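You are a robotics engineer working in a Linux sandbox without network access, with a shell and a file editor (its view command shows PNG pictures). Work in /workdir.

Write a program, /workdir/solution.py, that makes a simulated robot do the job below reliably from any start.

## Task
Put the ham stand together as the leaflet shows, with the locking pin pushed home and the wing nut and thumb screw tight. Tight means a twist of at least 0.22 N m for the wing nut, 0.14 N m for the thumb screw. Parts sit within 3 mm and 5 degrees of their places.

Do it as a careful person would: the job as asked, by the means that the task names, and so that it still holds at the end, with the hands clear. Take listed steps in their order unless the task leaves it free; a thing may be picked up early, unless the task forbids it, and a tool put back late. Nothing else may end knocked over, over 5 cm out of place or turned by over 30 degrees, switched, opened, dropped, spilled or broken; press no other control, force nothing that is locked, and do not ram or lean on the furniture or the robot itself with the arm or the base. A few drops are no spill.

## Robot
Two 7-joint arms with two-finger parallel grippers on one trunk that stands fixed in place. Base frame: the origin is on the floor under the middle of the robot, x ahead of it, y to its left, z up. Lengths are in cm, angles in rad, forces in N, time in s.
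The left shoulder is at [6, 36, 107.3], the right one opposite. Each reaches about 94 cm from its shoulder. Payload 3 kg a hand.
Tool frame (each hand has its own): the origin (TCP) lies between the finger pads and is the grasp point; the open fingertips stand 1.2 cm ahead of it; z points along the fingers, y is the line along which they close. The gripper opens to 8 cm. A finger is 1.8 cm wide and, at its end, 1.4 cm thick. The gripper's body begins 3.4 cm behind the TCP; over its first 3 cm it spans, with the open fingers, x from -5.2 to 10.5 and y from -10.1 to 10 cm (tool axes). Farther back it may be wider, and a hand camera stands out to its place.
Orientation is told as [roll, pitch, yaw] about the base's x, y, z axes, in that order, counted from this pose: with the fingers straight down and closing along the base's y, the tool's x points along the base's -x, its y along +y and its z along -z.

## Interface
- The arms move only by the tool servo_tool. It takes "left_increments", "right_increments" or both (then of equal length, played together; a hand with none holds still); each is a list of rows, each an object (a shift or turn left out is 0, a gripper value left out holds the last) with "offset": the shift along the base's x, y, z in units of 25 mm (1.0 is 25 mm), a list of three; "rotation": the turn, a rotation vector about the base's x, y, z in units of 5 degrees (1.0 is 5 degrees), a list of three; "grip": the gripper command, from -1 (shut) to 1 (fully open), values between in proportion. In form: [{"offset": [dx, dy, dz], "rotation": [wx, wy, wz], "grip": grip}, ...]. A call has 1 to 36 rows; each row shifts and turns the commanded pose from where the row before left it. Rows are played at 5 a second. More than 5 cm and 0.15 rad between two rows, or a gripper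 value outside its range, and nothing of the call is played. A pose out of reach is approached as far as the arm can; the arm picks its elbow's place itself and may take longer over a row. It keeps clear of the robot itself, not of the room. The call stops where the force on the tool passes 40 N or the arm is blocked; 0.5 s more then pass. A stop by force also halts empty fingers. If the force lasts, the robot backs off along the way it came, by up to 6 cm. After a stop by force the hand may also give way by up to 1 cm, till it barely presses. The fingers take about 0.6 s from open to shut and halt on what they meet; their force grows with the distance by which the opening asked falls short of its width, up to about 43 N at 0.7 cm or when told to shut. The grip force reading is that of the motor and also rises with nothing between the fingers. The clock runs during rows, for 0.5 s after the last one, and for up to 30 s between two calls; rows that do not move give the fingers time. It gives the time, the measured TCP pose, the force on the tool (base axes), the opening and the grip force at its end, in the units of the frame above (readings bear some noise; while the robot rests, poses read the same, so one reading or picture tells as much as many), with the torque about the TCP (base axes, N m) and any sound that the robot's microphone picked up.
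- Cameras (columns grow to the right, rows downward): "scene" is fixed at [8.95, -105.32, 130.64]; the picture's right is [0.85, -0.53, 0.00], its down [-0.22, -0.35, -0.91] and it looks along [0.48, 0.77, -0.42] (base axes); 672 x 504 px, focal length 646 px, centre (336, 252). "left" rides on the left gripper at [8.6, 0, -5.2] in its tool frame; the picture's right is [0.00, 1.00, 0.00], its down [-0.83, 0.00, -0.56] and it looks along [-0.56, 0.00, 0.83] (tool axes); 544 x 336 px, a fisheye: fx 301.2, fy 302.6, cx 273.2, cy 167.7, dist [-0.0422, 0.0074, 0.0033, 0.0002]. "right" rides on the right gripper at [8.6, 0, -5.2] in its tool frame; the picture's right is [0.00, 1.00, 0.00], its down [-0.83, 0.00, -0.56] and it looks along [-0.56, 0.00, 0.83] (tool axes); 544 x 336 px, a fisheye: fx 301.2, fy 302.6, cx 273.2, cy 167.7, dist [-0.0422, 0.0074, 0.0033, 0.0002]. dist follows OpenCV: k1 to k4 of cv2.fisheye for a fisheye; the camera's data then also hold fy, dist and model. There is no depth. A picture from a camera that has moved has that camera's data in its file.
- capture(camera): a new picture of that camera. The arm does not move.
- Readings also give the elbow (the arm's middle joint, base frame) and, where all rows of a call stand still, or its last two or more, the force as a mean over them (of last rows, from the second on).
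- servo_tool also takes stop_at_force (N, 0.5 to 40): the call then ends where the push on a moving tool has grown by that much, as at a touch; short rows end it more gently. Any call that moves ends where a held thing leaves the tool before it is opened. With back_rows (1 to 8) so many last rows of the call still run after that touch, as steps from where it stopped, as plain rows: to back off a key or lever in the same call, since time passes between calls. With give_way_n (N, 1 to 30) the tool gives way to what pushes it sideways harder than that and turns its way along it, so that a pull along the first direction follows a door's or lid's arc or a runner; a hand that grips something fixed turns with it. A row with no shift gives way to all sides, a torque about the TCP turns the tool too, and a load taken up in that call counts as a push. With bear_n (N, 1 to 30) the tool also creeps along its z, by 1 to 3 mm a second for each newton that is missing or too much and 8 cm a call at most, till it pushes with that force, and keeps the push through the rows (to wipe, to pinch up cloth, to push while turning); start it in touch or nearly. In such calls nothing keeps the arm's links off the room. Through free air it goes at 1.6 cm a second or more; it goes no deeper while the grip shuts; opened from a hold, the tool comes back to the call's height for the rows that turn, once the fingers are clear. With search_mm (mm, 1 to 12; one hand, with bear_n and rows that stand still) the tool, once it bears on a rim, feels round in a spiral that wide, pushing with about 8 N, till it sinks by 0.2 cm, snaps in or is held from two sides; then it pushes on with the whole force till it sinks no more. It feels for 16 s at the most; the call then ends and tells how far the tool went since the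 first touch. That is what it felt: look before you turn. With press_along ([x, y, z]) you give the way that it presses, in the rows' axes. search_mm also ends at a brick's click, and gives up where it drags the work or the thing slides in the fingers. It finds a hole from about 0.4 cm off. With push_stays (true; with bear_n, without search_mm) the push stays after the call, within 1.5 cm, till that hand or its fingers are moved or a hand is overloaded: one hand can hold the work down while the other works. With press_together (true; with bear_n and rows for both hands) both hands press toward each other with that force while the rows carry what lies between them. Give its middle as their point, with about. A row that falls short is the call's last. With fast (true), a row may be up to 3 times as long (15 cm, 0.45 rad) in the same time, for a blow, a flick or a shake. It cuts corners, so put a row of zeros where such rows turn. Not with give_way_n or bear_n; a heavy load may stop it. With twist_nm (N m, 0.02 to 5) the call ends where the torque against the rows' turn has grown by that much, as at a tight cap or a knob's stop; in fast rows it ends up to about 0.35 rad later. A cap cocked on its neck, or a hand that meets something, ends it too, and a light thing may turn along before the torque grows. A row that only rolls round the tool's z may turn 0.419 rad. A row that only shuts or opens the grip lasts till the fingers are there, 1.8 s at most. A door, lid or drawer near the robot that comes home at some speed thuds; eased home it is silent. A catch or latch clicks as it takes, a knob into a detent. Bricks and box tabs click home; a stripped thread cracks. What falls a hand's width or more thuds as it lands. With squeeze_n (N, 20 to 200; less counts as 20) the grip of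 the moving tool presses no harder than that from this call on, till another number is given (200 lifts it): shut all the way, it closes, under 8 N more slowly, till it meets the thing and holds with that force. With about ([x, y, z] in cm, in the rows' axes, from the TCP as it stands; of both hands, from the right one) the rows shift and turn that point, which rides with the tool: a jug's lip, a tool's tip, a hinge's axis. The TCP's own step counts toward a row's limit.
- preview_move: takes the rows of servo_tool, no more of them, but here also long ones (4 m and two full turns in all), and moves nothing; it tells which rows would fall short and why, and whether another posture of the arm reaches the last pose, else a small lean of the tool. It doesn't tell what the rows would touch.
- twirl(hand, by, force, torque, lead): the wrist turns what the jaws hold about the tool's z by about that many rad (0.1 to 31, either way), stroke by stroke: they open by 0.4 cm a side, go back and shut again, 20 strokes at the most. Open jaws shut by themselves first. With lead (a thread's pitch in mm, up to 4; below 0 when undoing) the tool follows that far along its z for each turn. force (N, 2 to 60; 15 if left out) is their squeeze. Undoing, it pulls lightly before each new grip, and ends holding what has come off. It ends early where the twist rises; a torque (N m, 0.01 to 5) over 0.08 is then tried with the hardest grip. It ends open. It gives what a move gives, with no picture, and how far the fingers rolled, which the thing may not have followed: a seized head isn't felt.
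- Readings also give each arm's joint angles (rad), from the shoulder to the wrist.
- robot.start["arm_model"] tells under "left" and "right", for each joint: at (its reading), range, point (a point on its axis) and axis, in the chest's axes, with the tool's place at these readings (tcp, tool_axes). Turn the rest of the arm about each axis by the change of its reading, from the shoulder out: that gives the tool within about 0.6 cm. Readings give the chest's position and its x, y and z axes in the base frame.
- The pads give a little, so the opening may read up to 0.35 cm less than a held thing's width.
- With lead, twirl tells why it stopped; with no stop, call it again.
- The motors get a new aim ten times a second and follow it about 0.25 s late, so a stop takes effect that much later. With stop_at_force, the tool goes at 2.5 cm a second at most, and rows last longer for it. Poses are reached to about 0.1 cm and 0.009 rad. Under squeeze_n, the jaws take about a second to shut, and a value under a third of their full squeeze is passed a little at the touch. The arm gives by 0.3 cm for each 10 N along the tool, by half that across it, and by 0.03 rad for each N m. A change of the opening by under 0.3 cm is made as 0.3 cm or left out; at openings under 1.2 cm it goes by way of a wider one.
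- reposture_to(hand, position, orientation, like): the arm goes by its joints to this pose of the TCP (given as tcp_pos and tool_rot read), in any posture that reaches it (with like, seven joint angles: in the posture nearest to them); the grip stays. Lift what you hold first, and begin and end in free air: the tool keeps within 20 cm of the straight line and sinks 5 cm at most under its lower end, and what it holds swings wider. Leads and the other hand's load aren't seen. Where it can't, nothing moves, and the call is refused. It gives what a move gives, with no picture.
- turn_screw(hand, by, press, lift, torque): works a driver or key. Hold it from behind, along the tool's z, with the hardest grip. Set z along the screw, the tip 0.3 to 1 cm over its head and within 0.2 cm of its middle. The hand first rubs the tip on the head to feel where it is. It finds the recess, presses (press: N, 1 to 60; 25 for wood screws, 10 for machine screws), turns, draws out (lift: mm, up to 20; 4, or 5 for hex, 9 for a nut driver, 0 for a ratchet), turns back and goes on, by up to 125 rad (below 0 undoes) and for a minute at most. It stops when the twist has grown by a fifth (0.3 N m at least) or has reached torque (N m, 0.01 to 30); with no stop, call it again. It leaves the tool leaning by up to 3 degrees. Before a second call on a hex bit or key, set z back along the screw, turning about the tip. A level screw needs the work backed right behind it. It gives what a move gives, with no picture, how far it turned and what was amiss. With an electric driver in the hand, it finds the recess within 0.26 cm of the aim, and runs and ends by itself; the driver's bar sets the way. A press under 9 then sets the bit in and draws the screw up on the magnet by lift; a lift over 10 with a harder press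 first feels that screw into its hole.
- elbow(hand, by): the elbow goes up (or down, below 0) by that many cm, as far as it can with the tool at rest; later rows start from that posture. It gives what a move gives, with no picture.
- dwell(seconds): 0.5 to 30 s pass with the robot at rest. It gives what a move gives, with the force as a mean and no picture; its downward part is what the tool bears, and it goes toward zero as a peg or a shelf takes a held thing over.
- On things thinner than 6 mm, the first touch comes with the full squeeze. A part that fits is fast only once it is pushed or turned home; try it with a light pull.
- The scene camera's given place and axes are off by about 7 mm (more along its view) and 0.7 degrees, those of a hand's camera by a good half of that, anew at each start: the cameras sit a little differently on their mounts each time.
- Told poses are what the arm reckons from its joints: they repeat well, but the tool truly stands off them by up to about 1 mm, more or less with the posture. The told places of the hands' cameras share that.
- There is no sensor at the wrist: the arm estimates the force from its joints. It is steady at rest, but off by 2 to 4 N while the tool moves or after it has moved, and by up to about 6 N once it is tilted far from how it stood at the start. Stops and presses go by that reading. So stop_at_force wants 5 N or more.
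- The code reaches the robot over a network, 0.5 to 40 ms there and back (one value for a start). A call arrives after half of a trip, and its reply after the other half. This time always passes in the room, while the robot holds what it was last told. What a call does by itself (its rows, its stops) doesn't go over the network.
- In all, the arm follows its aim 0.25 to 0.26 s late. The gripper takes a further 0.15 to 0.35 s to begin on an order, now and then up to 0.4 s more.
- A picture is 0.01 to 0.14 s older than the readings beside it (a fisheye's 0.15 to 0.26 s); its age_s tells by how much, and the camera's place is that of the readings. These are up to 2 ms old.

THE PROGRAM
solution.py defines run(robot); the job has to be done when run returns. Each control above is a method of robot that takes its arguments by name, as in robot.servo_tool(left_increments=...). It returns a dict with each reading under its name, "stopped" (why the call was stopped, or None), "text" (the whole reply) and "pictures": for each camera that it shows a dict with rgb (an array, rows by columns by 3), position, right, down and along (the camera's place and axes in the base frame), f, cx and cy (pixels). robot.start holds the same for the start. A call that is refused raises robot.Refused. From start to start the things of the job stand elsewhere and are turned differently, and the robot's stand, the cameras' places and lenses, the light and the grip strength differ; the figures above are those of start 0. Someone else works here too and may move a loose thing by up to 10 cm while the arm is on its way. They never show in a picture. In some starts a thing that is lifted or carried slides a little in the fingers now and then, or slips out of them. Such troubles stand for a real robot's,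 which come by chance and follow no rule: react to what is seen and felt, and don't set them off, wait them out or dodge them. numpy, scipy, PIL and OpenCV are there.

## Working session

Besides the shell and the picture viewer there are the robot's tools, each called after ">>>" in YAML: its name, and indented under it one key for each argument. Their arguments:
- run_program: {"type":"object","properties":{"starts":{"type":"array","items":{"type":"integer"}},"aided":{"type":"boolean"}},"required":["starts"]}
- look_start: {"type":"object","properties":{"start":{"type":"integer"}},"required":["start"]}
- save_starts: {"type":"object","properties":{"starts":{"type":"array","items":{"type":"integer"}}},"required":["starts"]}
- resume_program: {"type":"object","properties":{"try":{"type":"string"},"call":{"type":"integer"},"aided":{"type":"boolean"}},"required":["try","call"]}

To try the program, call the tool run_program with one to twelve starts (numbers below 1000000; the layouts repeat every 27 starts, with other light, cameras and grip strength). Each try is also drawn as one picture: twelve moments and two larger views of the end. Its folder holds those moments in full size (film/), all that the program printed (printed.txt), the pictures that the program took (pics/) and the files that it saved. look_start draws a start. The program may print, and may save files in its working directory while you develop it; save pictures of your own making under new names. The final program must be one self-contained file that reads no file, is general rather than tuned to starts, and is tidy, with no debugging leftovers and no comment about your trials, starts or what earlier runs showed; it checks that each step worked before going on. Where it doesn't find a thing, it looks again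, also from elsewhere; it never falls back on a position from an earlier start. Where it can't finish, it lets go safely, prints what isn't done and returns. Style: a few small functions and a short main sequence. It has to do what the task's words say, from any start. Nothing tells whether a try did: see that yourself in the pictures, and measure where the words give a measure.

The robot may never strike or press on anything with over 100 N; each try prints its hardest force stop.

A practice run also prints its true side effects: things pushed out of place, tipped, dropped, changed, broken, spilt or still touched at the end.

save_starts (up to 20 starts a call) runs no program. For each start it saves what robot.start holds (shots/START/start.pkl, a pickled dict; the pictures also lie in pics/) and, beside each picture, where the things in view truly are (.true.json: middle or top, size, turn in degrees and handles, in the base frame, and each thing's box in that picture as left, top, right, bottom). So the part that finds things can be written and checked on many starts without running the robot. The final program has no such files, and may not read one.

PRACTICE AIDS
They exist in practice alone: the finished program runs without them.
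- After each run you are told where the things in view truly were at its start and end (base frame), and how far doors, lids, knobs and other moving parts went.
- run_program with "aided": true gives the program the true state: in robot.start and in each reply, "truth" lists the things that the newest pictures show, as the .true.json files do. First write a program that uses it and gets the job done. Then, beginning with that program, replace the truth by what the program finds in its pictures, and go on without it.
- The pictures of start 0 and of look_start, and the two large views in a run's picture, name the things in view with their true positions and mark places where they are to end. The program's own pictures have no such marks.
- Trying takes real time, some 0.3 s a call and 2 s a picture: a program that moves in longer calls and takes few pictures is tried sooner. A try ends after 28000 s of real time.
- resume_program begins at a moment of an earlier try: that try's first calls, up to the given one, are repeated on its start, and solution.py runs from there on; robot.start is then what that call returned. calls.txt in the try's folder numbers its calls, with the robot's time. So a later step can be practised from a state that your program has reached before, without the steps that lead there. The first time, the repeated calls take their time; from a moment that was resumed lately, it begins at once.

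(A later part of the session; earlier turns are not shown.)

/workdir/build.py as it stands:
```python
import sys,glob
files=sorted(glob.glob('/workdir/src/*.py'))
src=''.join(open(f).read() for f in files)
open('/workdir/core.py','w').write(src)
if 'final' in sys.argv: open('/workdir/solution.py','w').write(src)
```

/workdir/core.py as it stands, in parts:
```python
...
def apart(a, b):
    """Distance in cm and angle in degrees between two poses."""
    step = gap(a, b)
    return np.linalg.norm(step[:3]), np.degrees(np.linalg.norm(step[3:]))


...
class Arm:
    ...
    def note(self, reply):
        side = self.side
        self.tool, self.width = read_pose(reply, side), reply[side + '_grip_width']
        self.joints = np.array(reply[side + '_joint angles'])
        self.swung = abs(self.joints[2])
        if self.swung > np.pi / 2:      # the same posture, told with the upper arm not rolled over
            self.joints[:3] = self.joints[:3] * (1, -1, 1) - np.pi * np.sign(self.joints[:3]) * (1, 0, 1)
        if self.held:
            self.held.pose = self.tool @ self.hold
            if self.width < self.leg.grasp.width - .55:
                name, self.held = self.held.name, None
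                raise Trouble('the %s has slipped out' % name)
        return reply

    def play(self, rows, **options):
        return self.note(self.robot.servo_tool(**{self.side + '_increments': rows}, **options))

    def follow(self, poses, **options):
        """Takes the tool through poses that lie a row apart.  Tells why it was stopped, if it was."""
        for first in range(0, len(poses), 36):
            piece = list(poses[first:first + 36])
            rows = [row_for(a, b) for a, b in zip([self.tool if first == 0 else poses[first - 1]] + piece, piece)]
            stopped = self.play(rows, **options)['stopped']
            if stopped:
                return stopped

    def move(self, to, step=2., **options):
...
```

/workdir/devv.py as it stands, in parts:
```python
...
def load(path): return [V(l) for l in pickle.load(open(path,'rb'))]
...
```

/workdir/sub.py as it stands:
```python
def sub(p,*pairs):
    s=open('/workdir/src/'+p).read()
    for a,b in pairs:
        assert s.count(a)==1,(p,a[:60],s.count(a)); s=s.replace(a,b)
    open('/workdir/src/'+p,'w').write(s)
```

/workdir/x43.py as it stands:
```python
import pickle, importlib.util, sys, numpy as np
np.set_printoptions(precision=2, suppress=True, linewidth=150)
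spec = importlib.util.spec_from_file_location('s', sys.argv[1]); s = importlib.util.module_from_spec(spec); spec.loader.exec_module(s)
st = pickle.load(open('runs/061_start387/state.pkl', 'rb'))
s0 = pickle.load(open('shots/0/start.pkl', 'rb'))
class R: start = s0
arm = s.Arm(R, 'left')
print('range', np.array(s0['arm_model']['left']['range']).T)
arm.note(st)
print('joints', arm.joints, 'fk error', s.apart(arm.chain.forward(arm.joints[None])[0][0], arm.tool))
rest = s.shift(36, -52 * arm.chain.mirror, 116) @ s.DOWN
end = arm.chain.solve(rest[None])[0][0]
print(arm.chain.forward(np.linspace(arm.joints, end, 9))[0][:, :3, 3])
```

```bash
cd /workdir && sed -n 45,66p src/g_steps.py && cat > p.py <<'EOF'
from sub import sub
sub('c_arm.py',
("""        self.swung = abs(self.joints[2])
        if self.swung > np.pi / 2:      # the same posture, told with the upper arm not rolled over
""", """        self.swung = abs(self.joints[2])
        if self.swung + abs(self.joints[0]) > np.pi:        # the same posture, told with the upper arm less rolled over
"""),
('''"""Takes the tool through poses that lie a row apart.  Tells why it was stopped, if it was."""''',
 '''"""Takes the tool through poses that lie a row apart, as far as it gets.  Tells why it was stopped, if it was."""'''),
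("""            stopped = self.play(rows, **options)['stopped']
            if stopped:
                return stopped
""", """            stopped = self.play(rows, **options)['stopped']
            if stopped or apart(self.tool, piece[-1])[0] > 2:
                return stopped
"""))
EOF
python p.py && python build.py && diff core.py keep/final_v6.py; OMP_NUM_THREADS=1 python x43.py core.py; grep -n "follow(" core.py
```

```text
    arm.settle(tool @ shift(z=depths[np.argmax(rooms + depths / 4)]))
    arm.grip(0, squeeze_n=200)
    if abs(arm.width + .08 - grasp.width) > .4:
        raise Trouble('the jaws missed the ' + part.name)


def take(bench, leg, part):
    """Takes hold of a part by the grasp of a leg."""
    arm, grasp = leg.arm, leg.grasp
    bench.park(bench.other(arm))
    if arm.swung > 1:
        bench.park(arm)
    part.pose = visit(arm, part.shape, leg.source, [grasp], bench.obstacles(arm, part))[1][0]
    seize(bench, arm, part, grasp)
    arm.held, arm.hold, arm.leg = part, inv(arm.tool) @ part.pose, leg._replace(source=Stop(part.pose, LIFT), grasp=righted(grasp))
    arm.hold[1, 3] -= (arm.hold @ grasp.tool)[1, 3]
    arm.hold = turn(X, grasp.skew) @ arm.hold


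def refit_held(bench, arm, views):
    """Refits the held part; it has slid in the jaws only if it then agrees clearly better with the pictures."""
    shown = sum(view.outline(arm.held, bench.things.values())[3].sum() for view in views)
482c482
<         if self.swung + abs(self.joints[0]) > np.pi:        # the same posture, told with the upper arm less rolled over
---
>         if self.swung > np.pi / 2:      # the same posture, told with the upper arm not rolled over
495c495
<         """Takes the tool through poses that lie a row apart, as far as it gets.  Tells why it was stopped, if it was."""
---
>         """Takes the tool through poses that lie a row apart.  Tells why it was stopped, if it was."""
500c500
<             if stopped or apart(self.tool, piece[-1])[0] > 2:
---
>             if stopped:
range [[-2.86 -1.73 -2.86  0.1  -2.86 -0.58 -3.65]
 [ 2.86  1.73  2.86  3.04  2.86  3.12  2.08]]
joints [ 0.05  1.4   1.76  0.87 -1.38  1.52 -3.65] fk error (np.float64(0.10181418658244513), np.float64(0.0676934713867088))
[[ 70.79 -12.51 106.84]
 [ 66.17 -12.73 112.19]
 [ 63.46  -8.97 112.26]
 [ 62.92  -0.6  110.6 ]
 [ 62.56  11.62 110.04]
 [ 59.88  25.48 111.46]
 [ 53.72  38.15 113.92]
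 [ 44.97  47.31 115.77]
 [ 36.    52.   116.  ]]
494:    def follow(self, poses, **options):
505:        return self.follow(between([self.tool, to], step), **options)
618:                stopped = self.follow(piece)
1642:            stopped = arm.follow(between([arm.tool, *piece @ key(lag)], .7))
```

```bash
cd /workdir && cat > x44.py <<'EOF'
"all logged joint readings of earlier tries: where do the old and the new rule differ?"
import glob, re, numpy as np, pickle, os
print(set(os.path.basename(f) for f in glob.glob('runs/0[2-5]*/*') if not f.endswith('.png')))
EOF
python x44.py; for r in 034_start110 040_start245 040_start265; do echo == $r; grep -B3 -A1 "falls short" runs/$r/printed.txt | cut -c1-250 | head -14; done
```

```text
{'snap191.pkl', 'snap743.pkl', 'snap608.pkl', 'snap404.pkl', 'snap135.pkl', 'snap125.pkl', 'snap724.pkl', 'snap983.pkl', 'snap327.pkl', 'snap349.pkl', 'snap1555.pkl', 'snap462.pkl', 'snap155.pkl', 'snap211.pkl', 'snap870.pkl', 'snap498.pkl', 'snap31.pkl', 'snap319.pkl', 'snap626.pkl', 'snap530.pkl', 'snap819.pkl', 'snap1057.pkl', 'snap318.pkl', 'snap912.pkl', 'snap93.pkl', 'snap521.pkl', 'snap616.pkl', 'snap213.pkl', 'snap424.pkl', 'snap667.pkl', 'snap889.pkl', 'snap278.pkl', 'snap87.pkl', 'snap605.pkl', 'snap564.pkl', 'snap630.pkl', 'snap469.pkl', 'snap152.pkl', 'snap1598.pkl', 'snap646.pkl', 'snap303.pkl', 'snap581.pkl', 'snap369.pkl', 'snap749.pkl', 'snap539.pkl', 'snap329.pkl', 'snap130.pkl', 'snap690.pkl', 'snap302.pkl', 'snap180.pkl', 'snap619.pkl', 'snap69.pkl', 'snap313.pkl', 'snap399.pkl', 'snap703.pkl', 'snap500.pkl', 'snap778.pkl', 'snap441.pkl', 'snap745.pkl', 'snap68.pkl', 'snap1187.pkl', 'snap265.pkl', 'snap1389.pkl', 'snap275.pkl', 'snap312.pkl', 'snap107.pkl', 'snap732.pkl', 'snap435.pkl', 'snap246.pkl', 'snap407.pkl', 'snap1970.pkl',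 'snap27.pkl', 'snap682.pkl', 'snap496.pkl', 'snap671.pkl', 'snap535.pkl', 'snap289.pkl', 'snap185.pkl', 'snap241.pkl', 'snap266.pkl', 'snap308.pkl', 'snap612.pkl', 'snap923.pkl', 'pics', 'snap258.pkl', 'snap128.pkl', 'snap1352.pkl', 'snap547.pkl', 'snap1887.pkl', 'snap209.pkl', 'snap972.pkl', 'snap61.pkl', 'snap269.pkl', 'snap1184.pkl', 'snap2167.pkl', 'snap205.pkl', 'snap771.pkl', 'snap687.pkl', 'snap610.pkl', 'snap790.pkl', 'snap176.pkl', 'snap98.pkl', 'snap722.pkl', 'snap280.pkl', 'snap409.pkl', 'snap1210.pkl', 'snap353.pkl', 'snap894.pkl', 'snap108.pkl', 'snap236.pkl', 'snap1086.pkl', 'snap864.pkl', 'snap118.pkl', 'snap225.pkl', 'snap240.pkl', 'snap306.pkl', 'snap473.pkl', 'snap384.pkl', 'snap207.pkl', 'snap1244.pkl', 'snap526.pkl', 'snap926.pkl', 'snap86.pkl', 'snap356.pkl', 'snap147.pkl', 'snap572.pkl', 'snap325.pkl', 'snap33.pkl', 'snap160.pkl', 'snap681.pkl', 'log.pkl', 'snap157.pkl', 'snap324.pkl', 'snap238.pkl', 'snap376.pkl', 'snap335.pkl', 'snap1837.pkl', 'snap773.pkl', 'snap854.pkl', 'snap129.pkl', 'snap558.pkl', 'snap1411.pkl', 'snap162.pkl', 'snap56.pkl', 'snap975.pkl', 'snap793.pkl', 'snap382.pkl', 'snap1135.pkl', 'snap163.pkl', 'snap1295.pkl', 'snap1159.pkl', 'snap1485.pkl', 'snap184.pkl', 'snap1219.pkl', 'snap105.pkl', 'snap134.pkl', 'snap132.pkl', 'snap234.pkl', 'snap76.pkl', 'snap386.pkl', 'snap139.pkl', 'snap228.pkl', 'snap554.pkl', 'snap557.pkl', 'snap444.pkl', 'snap153.pkl', 'snap474.pkl', 'snap836.pkl', 'snap628.pkl', 'snap116.pkl', 'snap182.pkl', 'snap669.pkl', 'snap718.pkl', 'snap555.pkl', 'snap586.pkl', 'snap218.pkl', 'snap414.pkl', 'snap1198.pkl', 'snap1380.pkl', 'snap1215.pkl', 'snap388.pkl', 'snap30.pkl', 'snap516.pkl', 'snap1630.pkl', 'snap78.pkl', 'snap231.pkl', 'snap111.pkl', 'snap82.pkl', 'snap338.pkl', 'snap150.pkl', 'snap333.pkl', 'snap495.pkl',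 'snap390.pkl', 'snap717.pkl', 'snap396.pkl', 'snap1278.pkl', 'snap124.pkl', 'snap1211.pkl', 'snap443.pkl', 'snap582.pkl', 'snap598.pkl', 'snap584.pkl', 'snap422.pkl', 'snap856.pkl', 'snap403.pkl', 'snap161.pkl', 'snap189.pkl', 'snap1050.pkl', 'snap270.pkl', 'snap1177.pkl', 'snap367.pkl', 'snap360.pkl', 'snap320.pkl', 'snap96.pkl', 'snap678.pkl', 'snap196.pkl', 'snap283.pkl', 'snap334.pkl', 'snap1328.pkl', 'snap721.pkl', 'snap271.pkl', 'snap954.pkl', 'snap560.pkl', 'snap518.pkl', 'snap144.pkl', 'snap284.pkl', 'snap514.pkl', 'snap1655.pkl', 'snap145.pkl', 'snap775.pkl', 'snap426.pkl', 'snap434.pkl', 'snap1570.pkl', 'snap158.pkl', 'snap195.pkl', 'snap782.pkl', 'snap398.pkl', 'snap768.pkl', 'snap1346.pkl', 'snap532.pkl', 'snap359.pkl', 'snap104.pkl', 'snap285.pkl', 'snap549.pkl', 'snap713.pkl', 'snap852.pkl', 'snap122.pkl', 'snap611.pkl', 'snap744.pkl', 'snap249.pkl', 'snap63.pkl', 'snap328.pkl', 'snap190.pkl', 'snap1442.pkl', 'snap110.pkl', 'snap1285.pkl', 'snap478.pkl', 'snap520.pkl', 'snap378.pkl', 'snap127.pkl', 'snap1615.pkl', 'snap2221.pkl', 'snap92.pkl', 'snap97.pkl', 'snap295.pkl', 'snap493.pkl', 'snap206.pkl', 'snap166.pkl', 'snap143.pkl', 'snap1350.pkl', 'snap1520.pkl', 'snap248.pkl', 'snap1194.pkl', 'snap756.pkl', 'snap227.pkl', 'snap449.pkl', 'snap784.pkl', 'snap621.pkl', 'snap737.pkl', 'snap2383.pkl', 'snap677.pkl', 'snap254.pkl', 'snap347.pkl', 'snap79.pkl', 'snap631.pkl', 'snap2458.pkl', 'snap1549.pkl', 'snap1138.pkl', 'snap595.pkl', 'snap226.pkl', 'snap679.pkl', 'snap906.pkl', 'snap416.pkl', 'snap14.pkl', 'snap237.pkl', 'snap214.pkl', 'snap2719.pkl', 'snap413.pkl', 'snap224.pkl', 'snap355.pkl', 'snap451.pkl', 'snap301.pkl', 'snap878.pkl', 'snap192.pkl', 'snap363.pkl', 'snap427.pkl', 'trace.txt', 'snap400.pkl', 'snap1158.pkl', 'snap1761.pkl', 'snap229.pkl', 'snap178.pkl',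 'snap81.pkl', 'snap194.pkl', 'film', 'snap232.pkl', 'snap331.pkl', 'snap431.pkl', 'snap649.pkl', 'snap368.pkl', 'snap99.pkl', 'snap411.pkl', 'snap470.pkl', 'snap829.pkl', 'snap523.pkl', 'snap1401.pkl', 'snap1360.pkl', 'snap106.pkl', 'snap637.pkl', 'snap728.pkl', 'snap277.pkl', 'snap251.pkl', 'snap711.pkl', 'snap566.pkl', 'snap844.pkl', 'snap492.pkl', 'snap627.pkl', 'snap230.pkl', 'snap1147.pkl', 'snap541.pkl', 'snap391.pkl', 'snap1007.pkl', 'snap419.pkl', 'snap905.pkl', 'snap961.pkl', 'snap1246.pkl', 'snap802.pkl', 'snap697.pkl', 'snap168.pkl', 'snap255.pkl', 'snap505.pkl', 'printed.txt', 'snap1058.pkl', 'snap2019.pkl', 'calls.txt', 'snap446.pkl', 'snap221.pkl', 'snap688.pkl', 'snap126.pkl', 'snap115.pkl', 'snap365.pkl', 'snap88.pkl', 'snap297.pkl', 'snap960.pkl', 'snap101.pkl', 'snap260.pkl', 'snap188.pkl', 'snap565.pkl', 'snap1232.pkl', 'snap855.pkl', 'snap336.pkl', 'snap635.pkl', 'snap174.pkl', 'snap575.pkl', 'snap742.pkl', 'snap1256.pkl', 'snap95.pkl', 'snap326.pkl', 'snap716.pkl', 'snap620.pkl', 'snap112.pkl', 'snap70.pkl', 'snap197.pkl', 'snap567.pkl', 'snap281.pkl', 'snap874.pkl', 'snap170.pkl', 'snap418.pkl', 'snap220.pkl', 'snap109.pkl', 'snap167.pkl', 'snap262.pkl', 'snap71.pkl', 'snap343.pkl', 'snap358.pkl', 'snap622.pkl', 'snap976.pkl', 'snap934.pkl', 'snap821.pkl', 'snap615.pkl', 'snap142.pkl', 'snap408.pkl', 'snap1059.pkl', 'snap1023.pkl', 'snap592.pkl', 'snap824.pkl', 'snap527.pkl', 'snap1590.pkl', 'snap2117.pkl', 'snap133.pkl', 'snap256.pkl', 'snap1810.pkl', 'snap77.pkl', 'snap298.pkl', 'snap423.pkl', 'snap164.pkl', 'snap156.pkl', 'snap896.pkl', 'snap311.pkl', 'snap895.pkl', 'snap165.pkl', 'snap131.pkl', 'snap691.pkl', 'snap511.pkl', 'snap599.pkl', 'snap1113.pkl', 'snap200.pkl', 'snap67.pkl', 'snap305.pkl', 'snap1035.pkl', 'snap834.pkl', 'snap199.pkl', 'snap522.pkl',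 'snap219.pkl', 'snap123.pkl', 'snap222.pkl', 'snap379.pkl', 'snap2172.pkl', 'snap483.pkl', 'snap789.pkl', 'snap544.pkl', 'snap1029.pkl', 'snap1019.pkl', 'snap689.pkl', 'snap807.pkl', 'snap2407.pkl', 'snap432.pkl', 'snap561.pkl', 'snap1266.pkl', 'solution.py', 'snap512.pkl', 'snap261.pkl', 'snap304.pkl', 'snap707.pkl', 'snap536.pkl', 'snap377.pkl', 'snap339.pkl', 'snap171.pkl', 'snap467.pkl', 'snap282.pkl', 'snap439.pkl', 'snap487.pkl', 'snap798.pkl', 'snap387.pkl', 'snap736.pkl', 'snap604.pkl', 'snap243.pkl', 'snap253.pkl', 'snap259.pkl', 'snap482.pkl', 'snap375.pkl', 'snap389.pkl', 'snap806.pkl', 'snap758.pkl', 'snap634.pkl', 'snap276.pkl', 'snap465.pkl', 'snap850.pkl', 'snap323.pkl', 'snap286.pkl', 'snap448.pkl', 'snap545.pkl', 'snap215.pkl', 'snap341.pkl', 'snap137.pkl'}
== 034_start110
305 Trouble: the left arm finds no place to look from
328 Trouble: the right arm falls short
388 Trouble: the left arm finds no place to look from
495 Trouble: the left arm finds no place to look from
514 Trouble: the right arm falls short
516 Trouble: the left arm finds no free way
== 040_start245
Trouble: the dish is not in its place
Trouble: the pin is not in its place
Trouble: the left arm falls short
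Trouble: the left arm finds no free way
Trouble: the left arm falls short
The ham stand is together.
== 040_start265
Trouble: the pin is not in its place
Trouble: the pin is not in its place
Trouble: the left arm falls short
Trouble: the pin is not in its place
```

```bash
cd /workdir && cmp solution.py keep/final_v6.py && echo "solution.py = v6"; diff core.py keep/final_v6.py | head -20; cat > x44.py <<'EOF'
import glob, pickle, numpy as np
files = sorted(glob.glob('runs/*/log.pkl'))
print(len(files))
log = pickle.load(open(files[-1], 'rb'))
print(type(log), len(log))
e = log[5] if isinstance(log, list) else next(iter(log.items()))
print(repr(e)[:900])
EOF
OMP_NUM_THREADS=1 timeout 100 python x44.py
```

```text
solution.py = v6
482c482
<         if self.swung + abs(self.joints[0]) > np.pi:        # the same posture, told with the upper arm less rolled over
---
>         if self.swung > np.pi / 2:      # the same posture, told with the upper arm not rolled over
495c495
<         """Takes the tool through poses that lie a row apart, as far as it gets.  Tells why it was stopped, if it was."""
---
>         """Takes the tool through poses that lie a row apart.  Tells why it was stopped, if it was."""
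500c500
<             if stopped or apart(self.tool, piece[-1])[0] > 2:
---
>             if stopped:
80
<class 'list'> 245
{'n': 19, 'side': 'left', 'lens': {'position': array([ 76.52,   6.72, 118.57]), 'right': array([-0.0044, -1.    ,  0.0035]), 'down': array([-0.9428,  0.0053,  0.3334]), 'along': array([-0.3335, -0.0018, -0.9428]), 'f': 301.2, 'cx': 273.2, 'cy': 167.7, 'fy': 302.6, 'dist': array([-0.0422,  0.0074,  0.0033,  0.0002]), 'model': 'fisheye', 'age_s': 0.251, 'rgb': array([[[ 19,  17,  16],
        [ 19,  16,  15],
        [ 19,  16,  15],
        ...,
        [174, 169, 135],
        [180, 171, 142],
        [169, 158, 132]],

       [[ 21,  19,  19],
        [ 22,  19,  18],
        [ 20,  17,  15],
        ...,
        [172, 167, 135],
        [174, 165, 137],
        [169, 158, 133]],

       [[ 22,  21,  19],
        [ 23,  21,  20],
        [ 21,  19,  18],
        ...,
        [167, 162, 130],
        [173, 166, 137],
        [163, 153, 127]],

       ...,

       [[ 81,  72,  60],
      
```

>>> look_start:
  start: 0

```text
clock: 0.0
left_tcp_pos: [47.26, 26.42, 107.89]
left_tool_rot: [0.0, -0.002, -0.002]
left_contact_force: [0.0, 0.0, 0.0]
left_wrist_torque: [0.0, 0.0, 0.0]
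left_grip_width: 8.0
left_finger_force: 0.0
left_joint angles: [0.086, -0.386, 0.133, 2.452, 0.056, 1.072, 0.18]
left_elbow: [1.59, 35.3, 139.7]
right_tcp_pos: [40.67, -5.45, 110.11]
right_tool_rot: [0.0, 0.0, 0.0]
right_contact_force: [0.0, 0.0, 0.0]
right_wrist_torque: [0.0, 0.0, 0.0]
right_grip_width: 8.0
right_finger_force: 0.0
right_joint angles: [0.565, -0.283, 0.147, 2.297, 0.045, 1.126, 0.686]
right_elbow: [4.49, -35.5, 139.89]
chest position: [0.0, 0.0, 107.31]
chest axes: [[1.0, 0.0, 0.0], [0.0, 1.0, 0.0], [0.0, 0.0, 1.0]]
pictures: runs/062_start0/pics/000_scene.png, runs/062_start0/pics/000_right.png, runs/062_start0/pics/000_left.png
```

```bash
cd /workdir && (OMP_NUM_THREADS=1 timeout 240 python t15.py all 9 > /tmp/a.txt 2>&1 & OMP_NUM_THREADS=1 timeout 240 python t15.py all 1 > /tmp/b.txt 2>&1; wait); tail -3 /tmp/a.txt /tmp/b.txt 2>/dev/null || (tail -n 3 /tmp/a.txt; tail -n 3 /tmp/b.txt); python build.py final && cp solution.py keep/final_v7.py && rm -rf keep/src_v7 && cp -r src keep/src_v7 && python -c "import solution; print('imports')"; ls -d runs/*start4[0-9][0-9] | sed 's/.*start//' | sort -u | tr '\n' ' '; ls shots | sort -n | tail -3 | tr '\n' ' '
```

```text
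9 46s  fir:r15(9)r0 sec:r45r15 spi:r0 dis:r30 upr:l45 pin:l30H0 col:l15r15 was:r0 win:r1Tr80Wr16 thu:r0Tr200Wr0
1 63s  fir:r0 sec:r0(11) spi:r0 dis:r1 upr:r45 pin:l30(8)H0 col:r0 was:r1 win:l1(16)r29(7)Tr80Wr10 thu:r0Tr200Wr0
imports
400 401 403 404 409 38 39 372 
```

>>> run_program:
  starts: [410,413,414,415,416,418,420,421,424,427,429,433]
  aided: false

```text
start 410: the program ran to its end; ended at 2027 s after 879 calls; force stops 0; side effects: none; picture: runs/063_start410/film.png
truly, at the start (base frame, cm): ham stand base middle [69.1, -25.3, 83.5], turned -89.0 degrees; upright arm middle [80.0, 27.1, 92.4], turned -90.0 degrees; locking pin middle [65.7, 12.0, 83.2], turned -90.0 degrees; cradle block middle [81.4, 12.5, 83.6], turned -90.0 degrees; cradle block middle [81.4, 4.5, 83.6], turned -90.0 degrees; steel spike middle [74.5, 2.5, 82.9], turned -90.0 degrees; drip dish middle [59.9, 24.1, 82.4], turned 103.0 degrees; hoof collar middle [72.0, 21.5, 85.3], turned -90.0 degrees; brass washer middle [63.5, 6.2, 82.4], turned -90.0 degrees; wing nut middle [75.4, 9.8, 82.1], turned -43.0 degrees; thumb screw middle [68.0, 2.5, 82.5], turned -90.0 degrees; ham stand parts board middle [71.5, 17.0, 81.7], turned -90.0 degrees; coffee pot middle [69.0, 48.0, 90.0], turned -40.0 degrees
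truly, at the end (base frame, cm): ham stand base middle [69.2, -25.1, 83.5], turned -88.0 degrees; upright arm middle [68.9, -14.0, 92.0], turned -88.0 degrees; locking pin middle [66.3, -11.7, 85.2], turned -88.0 degrees; cradle block middle [74.2, -37.5, 84.3], turned 91.0 degrees; cradle block middle [65.0, -37.7, 84.3], turned -88.0 degrees; steel spike middle [69.6, -37.6, 83.5], turned 92.0 degrees; drip dish middle [69.2, -25.2, 83.3], turned 92.0 degrees; hoof collar middle [69.0, -13.9, 104.9], turned -86.0 degrees; brass washer middle [68.8, -11.0, 101.7], turned -33.0 degrees; wing nut middle [68.9, -11.0, 103.0], turned -27.0 degrees; thumb screw middle [69.2, -17.0, 108.6], turned -177.0 degrees; coffee pot middle [69.0, 48.0, 90.0], turned -40.0 degrees
Trouble: the second block has slipped out
Trouble: the thumb screw does not go down
The ham stand is together.

start 413: the program ran to its end; ended at 1824 s after 795 calls; force stops 0; side effects: none; picture: runs/063_start413/film.png
truly, at the start (base frame, cm): ham stand base middle [71.8, -19.3, 83.5], turned -91.0 degrees; upright arm middle [76.5, 27.7, 92.4], turned 44.0 degrees; locking pin middle [60.7, 17.0, 83.2], turned -90.0 degrees; cradle block middle [76.4, 17.5, 83.6], turned -90.0 degrees; cradle block middle [76.4, 9.5, 83.6], turned -90.0 degrees; steel spike middle [69.5, 7.5, 82.9], turned -90.0 degrees; drip dish middle [58.7, 32.5, 82.4], turned -90.0 degrees; hoof collar middle [67.0, 26.5, 85.3], turned -90.0 degrees; brass washer middle [58.5, 11.2, 82.4], turned -90.0 degrees; wing nut middle [71.1, 19.5, 82.1], turned 176.0 degrees; thumb screw middle [55.6, -6.9, 81.1], turned 174.0 degrees; ham stand parts board middle [66.5, 22.0, 81.7], turned -90.0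 degrees; ball of churro dough middle [85.8, -29.7, 82.2], turned 180.0 degrees; ball of churro dough middle [93.0, -29.8, 82.3], turned -180.0 degrees; coffee pot middle [64.0, 53.0, 90.0], turned -40.0 degrees; small clay dish middle [90.0, -10.0, 81.8], turned 180.0 degrees
truly, at the end (base frame, cm): ham stand base middle [71.9, -19.3, 83.5], turned -92.0 degrees; upright arm middle [72.1, -8.2, 92.0], turned -92.0 degrees; locking pin middle [69.7, -5.7, 85.2], turned -92.0 degrees; cradle block middle [76.1, -31.9, 84.3], turned 89.0 degrees; cradle block middle [66.9, -31.7, 84.3], turned -92.0 degrees; steel spike middle [71.5, -31.8, 83.5], turned 178.0 degrees; drip dish middle [71.8, -19.3, 83.3], turned -91.0 degrees; hoof collar middle [72.2, -8.1, 104.9], turned -92.0 degrees; brass washer middle [72.3, -5.2, 101.7], turned 147.0 degrees; wing nut middle [72.2, -5.2, 103.0], turned -51.0 degrees; thumb screw middle [72.1, -11.2, 108.6], turned -124.0 degrees; coffee pot middle [64.0, 53.0, 90.0], turned -40.0 degrees; leaflet middle [65.1, -63.1, 93.3], turned -97.0 degrees
truly, parts that move: churro maker crank turns from 0 (shut) to 360 (open) degrees: 0 at the start, 0 to 0 on the way, 0 at the end
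Trouble: the thumb screw does not go down
The ham stand is together.

start 414: the program ran to its end; ended at 1437 s after 676 calls; force stops 0; side effects: none; picture: runs/063_start414/film.png
truly, at the start (base frame, cm): ham stand base middle [70.5, -27.8, 83.5], turned -94.0 degrees; upright arm middle [80.0, 22.1, 92.4], turned -90.0 degrees; locking pin middle [65.7, 7.0, 83.2], turned -90.0 degrees; cradle block middle [81.4, 7.5, 83.6], turned -90.0 degrees; cradle block middle [81.4, -0.5, 83.6], turned -90.0 degrees; steel spike middle [74.5, -2.5, 82.9], turned -90.0 degrees; drip dish middle [59.5, 22.5, 82.4], turned 99.0 degrees; hoof collar middle [71.5, 24.8, 85.3], turned -149.0 degrees; brass washer middle [63.5, 1.2, 82.4], turned -90.0 degrees; wing nut middle [63.0, 12.5, 82.5], turned 0.0 degrees; thumb screw middle [68.0, -2.5, 82.5], turned -90.0 degrees; ham stand parts board middle [71.5, 12.0, 81.7], turned -90.0 degrees; coffee pot middle [69.0, 43.0, 90.0], turned -40.0 degrees; ball of churro dough middle [90.8, -39.7, 82.2], turned 180.0 degrees; ripe tomato middle [89.7, 3.0, 82.4], turned -150.0 degrees
truly, at the end (base frame, cm): ham stand base middle [70.4, -27.8, 83.5], turned -94.0 degrees; upright arm middle [71.1, -16.7, 92.0], turned -95.0 degrees; locking pin middle [68.8, -14.1, 85.2], turned -95.0 degrees; cradle block middle [74.2, -40.5, 84.3], turned 86.0 degrees; cradle block middle [65.0, -40.0, 84.3], turned -94.0 degrees; steel spike middle [69.6, -40.3, 83.5], turned -4.0 degrees; drip dish middle [70.4, -27.9, 83.3], turned 86.0 degrees; hoof collar middle [71.2, -16.7, 104.9], turned -93.0 degrees; brass washer middle [71.4, -13.8, 101.7], turned 175.0 degrees; wing nut middle [71.4,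 -13.7, 103.0], turned -3.0 degrees; thumb screw middle [71.0, -19.7, 108.6], turned -94.0 degrees; coffee pot middle [69.0, 43.0, 90.0], turned -40.0 degrees
The ham stand is together.

start 415: the program ran to its end; ended at 2003 s after 862 calls; force stops 0; side effects: none; picture: runs/063_start415/film.png
truly, at the start (base frame, cm): ham stand base middle [72.8, -15.0, 83.5], turned -91.0 degrees; upright arm middle [80.0, 37.1, 92.4], turned -90.0 degrees; locking pin middle [65.7, 22.0, 83.2], turned -90.0 degrees; cradle block middle [81.4, 22.5, 83.6], turned -90.0 degrees; cradle block middle [81.4, 14.5, 83.6], turned -90.0 degrees; steel spike middle [74.5, 12.5, 82.9], turned -90.0 degrees; drip dish middle [63.7, 37.5, 82.4], turned -90.0 degrees; hoof collar middle [72.0, 31.5, 85.3], turned -90.0 degrees; brass washer middle [63.5, 16.2, 82.4], turned -90.0 degrees; wing nut middle [63.0, 27.5, 82.5], turned 0.0 degrees; thumb screw middle [58.0, 7.9, 81.5], turned -147.0 degrees; coffee pot middle [69.0, 58.0, 90.0], turned -40.0 degrees; ham stand parts board middle [71.5, 27.0, 81.7], turned -90.0 degrees
truly, at the end (base frame, cm): ham stand base middle [72.9, -15.0, 83.5], turned -91.0 degrees; upright arm middle [73.1, -3.9, 92.0], turned -91.0 degrees; locking pin middle [70.6, -1.5, 85.2], turned -91.0 degrees; cradle block middle [77.3, -27.6, 84.3], turned 89.0 degrees; cradle block middle [68.1, -27.4, 84.3], turned -91.0 degrees; steel spike middle [72.7, -27.6, 83.5], turned 89.0 degrees; drip dish middle [73.0, -14.9, 83.3], turned 89.0 degrees; hoof collar middle [73.2, -3.8, 104.9], turned -89.0 degrees; brass washer middle [73.2, -0.8, 101.7], turned 30.0 degrees; wing nut middle [73.1, -0.9, 103.0], turned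 19.0 degrees; thumb screw middle [73.2, -6.9, 108.6], turned -116.0 degrees; coffee pot middle [69.0, 58.0, 90.0], turned -40.0 degrees; leaflet middle [69.5, -58.9, 93.3], turned -89.0 degrees
Trouble: the board and the base are not clear in the pictures
Trouble: the first block has slipped out
The ham stand is together.

start 416: the program ran to its end; ended at 1828 s after 856 calls; force stops 0; side effects: none; picture: runs/063_start416/film.png
truly, at the start (base frame, cm): ham stand base middle [69.9, -24.1, 83.5], turned -97.0 degrees; upright arm middle [80.0, 27.1, 92.4], turned -90.0 degrees; locking pin middle [65.7, 12.0, 83.2], turned -90.0 degrees; cradle block middle [81.4, 12.5, 83.6], turned -90.0 degrees; cradle block middle [81.4, 4.5, 83.6], turned -90.0 degrees; steel spike middle [74.5, 2.5, 82.9], turned -90.0 degrees; drip dish middle [63.7, 27.5, 82.4], turned -90.0 degrees; hoof collar middle [72.0, 21.5, 85.3], turned -90.0 degrees; brass washer middle [63.5, 6.2, 82.4], turned -90.0 degrees; wing nut middle [76.5, 7.7, 82.1], turned -140.0 degrees; thumb screw middle [68.0, 2.5, 82.5], turned -90.0 degrees; coffee pot middle [69.0, 48.0, 90.0], turned -40.0 degrees; ham stand parts board middle [71.5, 17.0, 81.7], turned -90.0 degrees
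truly, at the end (base frame, cm): ham stand base middle [70.0, -24.1, 83.5], turned -97.0 degrees; upright arm middle [71.4, -13.1, 92.0], turned -98.0 degrees; locking pin middle [69.2, -10.4, 85.1], turned -98.0 degrees; cradle block middle [73.0, -37.1, 84.3], turned 83.0 degrees; cradle block middle [63.8, -35.9, 84.3], turned -97.0 degrees; steel spike middle [68.4, -36.6, 83.5], turned 53.0 degrees; drip dish middle [70.0, -24.1, 83.3], turned 83.0 degrees; hoof collar middle [71.4, -13.0, 104.9], turned -98.0 degrees; brass washer middle [71.8, -10.1, 101.7], turned 138.0 degrees; wing nut middle [71.8, -10.2, 103.0], turned -47.0 degrees; thumb screw middle [71.0, -16.1, 108.6], turned 21.0 degrees; coffee pot middle [69.0, 48.0, 90.0], turned -40.0 degrees
Trouble: the left arm finds no free way
The ham stand is together.

start 418: the program ran to its end; ended at 1639 s after 667 calls; force stops 0; side effects: none; picture: runs/063_start418/film.png
truly, at the start (base frame, cm): ham stand base middle [65.3, -13.1, 83.5], turned -96.0 degrees; upright arm middle [76.3, 34.7, 92.4], turned 79.0 degrees; locking pin middle [60.7, 22.0, 83.2], turned -90.0 degrees; cradle block middle [76.4, 22.5, 83.6], turned -90.0 degrees; cradle block middle [76.4, 14.5, 83.6], turned -90.0 degrees; steel spike middle [69.5, 12.5, 82.9], turned -90.0 degrees; drip dish middle [58.7, 37.5, 82.4], turned -90.0 degrees; hoof collar middle [67.0, 31.5, 85.3], turned -90.0 degrees; brass washer middle [58.5, 16.2, 82.4], turned -90.0 degrees; wing nut middle [64.8, 17.2, 82.1], turned -175.0 degrees; thumb screw middle [63.0, 12.5, 82.5], turned -90.0 degrees; ham stand parts board middle [66.5, 27.0, 81.7], turned -90.0 degrees; coffee pot middle [64.0, 58.0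, 90.0], turned -40.0 degrees; ball of churro dough middle [85.8, -24.7, 82.2], turned 180.0 degrees; small clay dish middle [90.0, -5.0, 81.8], turned 180.0 degrees; ball of churro dough middle [93.0, -24.8, 82.3], turned -180.0 degrees
truly, at the end (base frame, cm): ham stand base middle [65.2, -13.1, 83.5], turned -96.0 degrees; upright arm middle [66.3, -2.0, 92.0], turned -97.0 degrees; locking pin middle [64.0, 0.6, 85.2], turned -97.0 degrees; cradle block middle [68.5, -26.0, 84.3], turned 84.0 degrees; cradle block middle [59.4, -25.1, 84.3], turned -96.0 degrees; steel spike middle [63.9, -25.5, 83.5], turned 84.0 degrees; drip dish middle [65.2, -13.0, 83.3], turned -96.0 degrees; hoof collar middle [66.3, -2.0, 104.9], turned -96.0 degrees; brass washer middle [66.6, 1.0, 101.7], turned 23.0 degrees; wing nut middle [66.6, 0.9, 103.0], turned -57.0 degrees; thumb screw middle [66.0, -5.0, 108.6], turned -37.0 degrees; coffee pot middle [64.0, 58.0, 90.0], turned -40.0 degrees; leaflet middle [66.1, -59.9, 93.3], turned -84.0 degrees
The ham stand is together.

start 420: the program ran to its end; ended at 1967 s after 899 calls; force stops 0; side effects: none; picture: runs/063_start420/film.png
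truly, at the start (base frame, cm): ham stand base middle [71.3, -28.9, 83.5], turned -86.0 degrees; upright arm middle [80.0, 22.1, 92.4], turned -90.0 degrees; locking pin middle [65.6, 7.0, 83.2], turned -90.0 degrees; cradle block middle [81.4, 7.5, 83.6], turned -90.0 degrees; cradle block middle [81.4, -0.5, 83.6], turned -90.0 degrees; steel spike middle [74.5, -2.5, 82.9], turned -90.0 degrees; drip dish middle [63.7, 22.5, 82.4], turned -90.0 degrees; hoof collar middle [72.0, 16.5, 85.3], turned -90.0 degrees; brass washer middle [63.5, 1.2, 82.4], turned -90.0 degrees; wing nut middle [65.1, 11.9, 82.1], turned -117.0 degrees; thumb screw middle [68.0, -2.5, 82.5], turned -90.0 degrees; coffee pot middle [69.0, 43.0, 90.0], turned -40.0 degrees; ham stand parts board middle [71.5, 12.0, 81.7], turned -90.0 degrees
truly, at the end (base frame, cm): ham stand base middle [71.3, -28.9, 83.5], turned -86.0 degrees; upright arm middle [70.6, -17.8, 92.0], turned -87.0 degrees; locking pin middle [67.9, -15.6, 85.2], turned -87.0 degrees; cradle block middle [76.7, -41.0, 84.3], turned 94.0 degrees; cradle block middle [67.5, -41.6, 84.3], turned -87.0 degrees; steel spike middle [72.1, -41.4, 83.5], turned -86.0 degrees; drip dish middle [71.3, -28.9, 83.3], turned -86.0 degrees; hoof collar middle [70.5, -17.8, 104.9], turned -87.0 degrees; brass washer middle [70.4, -14.9, 101.7], turned 152.0 degrees; wing nut middle [70.4, -14.8, 103.0], turned -11.0 degrees; thumb screw middle [70.7, -20.9, 108.6], turned 121.0 degrees; coffee pot middle [69.0, 43.0, 90.0], turned -40.0 degrees
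truly, parts that move: churro maker crank turns from 0 (shut) to 360 (open) degrees: 0 at the start, 0 to 0 on the way, 0 at the end
Trouble: the hand met something on its way to the dish
Trouble: the wing nut has slipped out
The ham stand is together.

start 421: the program ran to its end; ended at 2110 s after 976 calls; force stops 0; side effects: none; picture: runs/063_start421/film.png
truly, at the start (base frame, cm): ham stand base middle [72.3, -22.9, 83.5], turned -90.0 degrees; upright arm middle [80.0, 27.1, 92.4], turned -90.0 degrees; locking pin middle [65.7, 12.0, 83.2], turned -90.0 degrees; cradle block middle [81.4, 12.5, 83.6], turned -90.0 degrees; cradle block middle [81.4, 4.5, 83.6], turned -90.0 degrees; steel spike middle [74.5, 2.5, 82.9], turned -90.0 degrees; drip dish middle [63.7, 27.5, 82.4], turned -90.0 degrees; hoof collar middle [72.0, 21.5, 85.3], turned -90.0 degrees; brass washer middle [63.5, 6.2, 82.4], turned -90.0 degrees; wing nut middle [65.4, 18.5, 82.1], turned -113.0 degrees; thumb screw middle [68.0, 2.5, 82.5], turned -90.0 degrees; ham stand parts board middle [71.5, 17.0, 81.7], turned -90.0 degrees; coffee pot middle [69.0, 48.0, 90.0], turned -40.0 degrees; ripe tomato middle [89.7, 8.0, 82.4], turned -150.0 degrees; ripe tomato middle [95.1, 15.2, 82.5], turned -120.0 degrees; clay dish on the table middle [95.0, 26.0, 81.8], turned 180.0 degrees
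truly, at the end (base frame, cm): ham stand base middle [73.4, -20.5, 83.5], turned -89.0 degrees; upright arm middle [73.2, -9.3, 92.0], turned -89.0 degrees; locking pin middle [70.6, -7.0, 85.2], turned -89.0 degrees; cradle block middle [78.2, -32.9, 84.3], turned 91.0 degrees; cradle block middle [69.1, -33.0, 84.3], turned -89.0 degrees; steel spike middle [73.6, -33.0, 83.5], turned -119.0 degrees; drip dish middle [73.5, -20.5, 83.3], turned -89.0 degrees; hoof collar middle [73.2, -9.4, 104.9], turned -88.0 degrees; brass washer middle [73.1, -6.4, 101.7], turned -33.0 degrees; wing nut middle [73.2, -6.4, 103.0], turned 17.0 degrees; thumb screw middle [73.4, -12.4, 108.6], turned 5.0 degrees; coffee pot middle [69.0, 48.0, 90.0], turned -40.0 degrees
Trouble: the second block has slipped out
Trouble: the spike has slipped out
Trouble: the dish does not go down
The ham stand is together.

start 424: the program ran to its end; ended at 1735 s after 765 calls; force stops 0; side effects: none; picture: runs/063_start424/film.png
truly, at the start (base frame, cm): ham stand base middle [76.6, -18.6, 83.5], turned -92.0 degrees; upright arm middle [85.0, 32.1, 92.4], turned -90.0 degrees; locking pin middle [70.7, 17.0, 83.2], turned -90.0 degrees; cradle block middle [86.4, 17.5, 83.6], turned -90.0 degrees; cradle block middle [86.4, 9.5, 83.6], turned -90.0 degrees; steel spike middle [79.5, 7.5, 82.9], turned -90.0 degrees; drip dish middle [68.7, 32.5, 82.4], turned -90.0 degrees; hoof collar middle [77.0, 26.5, 85.3], turned -90.0 degrees; brass washer middle [68.5, 11.2, 82.4], turned -90.0 degrees; wing nut middle [79.9, 12.8, 82.1], turned -14.0 degrees; thumb screw middle [73.0, 7.5, 82.5], turned -90.0 degrees; ham stand parts board middle [76.5,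 22.0, 81.7], turned -90.0 degrees; coffee pot middle [74.0, 53.0, 90.0], turned -40.0 degrees; ripe tomato middle [94.7, 13.0, 82.4], turned -150.0 degrees
truly, at the end (base frame, cm): ham stand base middle [67.8, -17.9, 83.5], turned -88.0 degrees; upright arm middle [67.3, -6.7, 92.0], turned -89.0 degrees; locking pin middle [64.7, -4.4, 85.2], turned -89.0 degrees; cradle block middle [72.8, -30.2, 84.3], turned 92.0 degrees; cradle block middle [63.6, -30.5, 84.3], turned -88.0 degrees; steel spike middle [68.2, -30.3, 83.5], turned 94.0 degrees; drip dish middle [67.7, -17.9, 83.3], turned -88.0 degrees; hoof collar middle [67.3, -6.7, 104.9], turned -88.0 degrees; brass washer middle [67.3, -3.8, 101.7], turned 5.0 degrees; wing nut middle [67.3, -3.8, 103.0], turned -24.0 degrees; thumb screw middle [67.5, -9.8, 108.6], turned 2.0 degrees
The ham stand is together.

start 427: the program ran to its end; ended at 1726 s after 720 calls; force stops 0; side effects: none; picture: runs/063_start427/film.png
truly, at the start (base frame, cm): ham stand base middle [68.6, -13.3, 83.5], turned 104.0 degrees; upright arm middle [75.0, 37.1, 92.4], turned -90.0 degrees; locking pin middle [60.7, 22.0, 83.2], turned -90.0 degrees; cradle block middle [76.4, 22.5, 83.6], turned -90.0 degrees; cradle block middle [76.4, 14.5, 83.6], turned -90.0 degrees; steel spike middle [69.5, 12.5, 82.9], turned -90.0 degrees; drip dish middle [55.9, 31.7, 82.4], turned 178.0 degrees; hoof collar middle [67.0, 31.5, 85.3], turned -90.0 degrees; brass washer middle [58.5, 16.2, 82.4], turned -90.0 degrees; wing nut middle [76.1, 28.9, 82.1], turned 171.0 degrees; thumb screw middle [63.0, 12.5, 82.5], turned -90.0 degrees; ham stand parts board middle [66.5, 27.0, 81.7], turned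 -90.0 degrees; coffee pot middle [64.0, 58.0, 90.0], turned -40.0 degrees; ripe tomato middle [84.7, 18.0, 82.4], turned -150.0 degrees; ball of churro dough middle [85.8, -24.7, 82.2], turned 180.0 degrees
truly, at the end (base frame, cm): ham stand base middle [58.1, -11.7, 83.5], turned 87.0 degrees; upright arm middle [57.6, -22.8, 92.0], turned 86.0 degrees; locking pin middle [60.0, -25.3, 85.2], turned 87.0 degrees; cradle block middle [54.1, 1.0, 84.3], turned -93.0 degrees; cradle block middle [63.3, 0.6, 84.3], turned 87.0 degrees; steel spike middle [58.7, 0.8, 83.5], turned -123.0 degrees; drip dish middle [58.2, -11.8, 83.3], turned 87.0 degrees; hoof collar middle [57.6, -22.8, 104.9], turned 88.0 degrees; brass washer middle [57.4, -25.8, 101.7], turned 26.0 degrees; wing nut middle [57.4, -25.8, 103.0], turned 88.0 degrees; thumb screw middle [57.7, -19.7, 108.6], turned -125.0 degrees; coffee pot middle [64.0, 58.0, 90.0], turned -40.0 degrees; leaflet middle [64.6, -59.9, 93.3], turned -88.0 degrees
truly, parts that move: churro maker crank turns from 0 (shut) to 360 (open) degrees: 0 at the start, 0 to 0 on the way, 0 at the end
The ham stand is together.

start 429: the program ran to its end; ended at 1832 s after 853 calls; force stops 0; side effects: none; picture: runs/063_start429/film.png
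truly, at the start (base frame, cm): ham stand base middle [61.7, -24.6, 83.5], turned -96.0 degrees; upright arm middle [75.5, 23.4, 92.4], turned 93.0 degrees; locking pin middle [60.7, 12.0, 83.2], turned -90.0 degrees; cradle block middle [76.4, 12.5, 83.6], turned -90.0 degrees; cradle block middle [76.4, 4.5, 83.6], turned -90.0 degrees; steel spike middle [53.0, -0.5, 82.3], turned -52.0 degrees; drip dish middle [58.7, 27.5, 82.4], turned -90.0 degrees; hoof collar middle [68.1, 21.3, 85.3], turned -87.0 degrees; brass washer middle [58.5, 6.2, 82.4], turned -90.0 degrees; wing nut middle [58.0, 17.5, 82.5], turned 0.0 degrees; thumb screw middle [63.0, 2.5, 82.5], turned -90.0 degrees; ham stand parts board middle [66.5, 17.0, 81.7], turned -90.0 degrees; coffee pot middle [64.0, 48.0, 90.0], turned -40.0 degrees; ball of churro dough middle [85.8, -34.7, 82.2], turned 180.0 degrees; ripe tomato middle [84.7, 8.0, 82.4], turned -150.0 degrees; small clay dish middle [90.0, -15.0, 81.8], turned 180.0 degrees
truly, at the end (base frame, cm): ham stand base middle [61.5, -24.6, 83.5], turned -95.0 degrees; upright arm middle [62.5, -13.5, 92.0], turned -96.0 degrees; locking pin middle [60.3, -10.9, 85.2], turned -96.0 degrees; cradle block middle [64.9, -37.4, 84.3], turned 85.0 degrees; cradle block middle [55.8, -36.6, 84.3], turned -96.0 degrees; steel spike middle [60.4, -37.0, 83.5], turned 178.0 degrees; drip dish middle [61.5, -24.6, 83.3], turned -95.0 degrees; hoof collar middle [62.6, -13.5, 104.9], turned -95.0 degrees; brass washer middle [62.9, -10.5, 101.7], turned 2.0 degrees; wing nut middle [62.9, -10.5, 103.0], turned -57.0 degrees; thumb screw middle [62.3, -16.5, 108.6], turned 85.0 degrees; coffee pot middle [64.0, 48.0, 90.0], turned -40.0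 degrees; leaflet middle [66.8, -70.4, 93.3], turned -80.0 degrees
Trouble: the spike has slipped out
The ham stand is together.

start 433: the program ran to its end; ended at 2016 s after 962 calls; force stops 0; side effects: none; picture: runs/063_start433/film.png
truly, at the start (base frame, cm): ham stand base middle [69.8, -33.8, 83.5], turned -92.0 degrees; upright arm middle [75.0, 17.1, 92.4], turned -90.0 degrees; locking pin middle [60.6, 2.0, 83.2], turned -90.0 degrees; cradle block middle [76.4, 2.5, 83.6], turned -90.0 degrees; cradle block middle [76.4, -5.5, 83.6], turned -90.0 degrees; steel spike middle [69.5, -7.5, 82.9], turned -90.0 degrees; drip dish middle [57.4, 10.4, 82.4], turned 94.0 degrees; hoof collar middle [67.0, 11.5, 85.3], turned -90.0 degrees; brass washer middle [58.5, -3.8, 82.4], turned -90.0 degrees; wing nut middle [69.7, 19.9, 82.1], turned 5.0 degrees; thumb screw middle [63.0, -7.5, 82.5], turned -90.0 degrees; ham stand parts board middle [66.5, 7.0, 81.7], turned -90.0 degrees; coffee pot middle [64.0, 38.0, 90.0], turned -40.0 degrees; ball of churro dough middle [85.8, -44.7, 82.2], turned 180.0 degrees
truly, at the end (base frame, cm): ham stand base middle [69.8, -33.8, 83.5], turned -92.0 degrees; upright arm middle [70.2, -22.6, 92.0], turned -93.0 degrees; locking pin middle [67.8, -20.2, 85.2], turned -93.0 degrees; cradle block middle [74.0, -46.4, 84.3], turned 88.0 degrees; cradle block middle [64.8, -46.1, 84.3], turned -92.0 degrees; steel spike middle [69.3, -46.3, 83.5], turned 30.0 degrees; drip dish middle [69.9, -33.8, 83.3], turned 88.0 degrees; hoof collar middle [70.2, -22.7, 104.9], turned -94.0 degrees; brass washer middle [70.3, -19.7, 101.7], turned 146.0 degrees; wing nut middle [70.3, -19.7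, 103.0], turned -47.0 degrees; thumb screw middle [70.0, -25.7, 108.6], turned 56.0 degrees; coffee pot middle [64.0, 38.0, 90.0], turned -40.0 degrees
Trouble: the base does not slide
Trouble: the jaws missed the wing nut
The ham stand is together.
```

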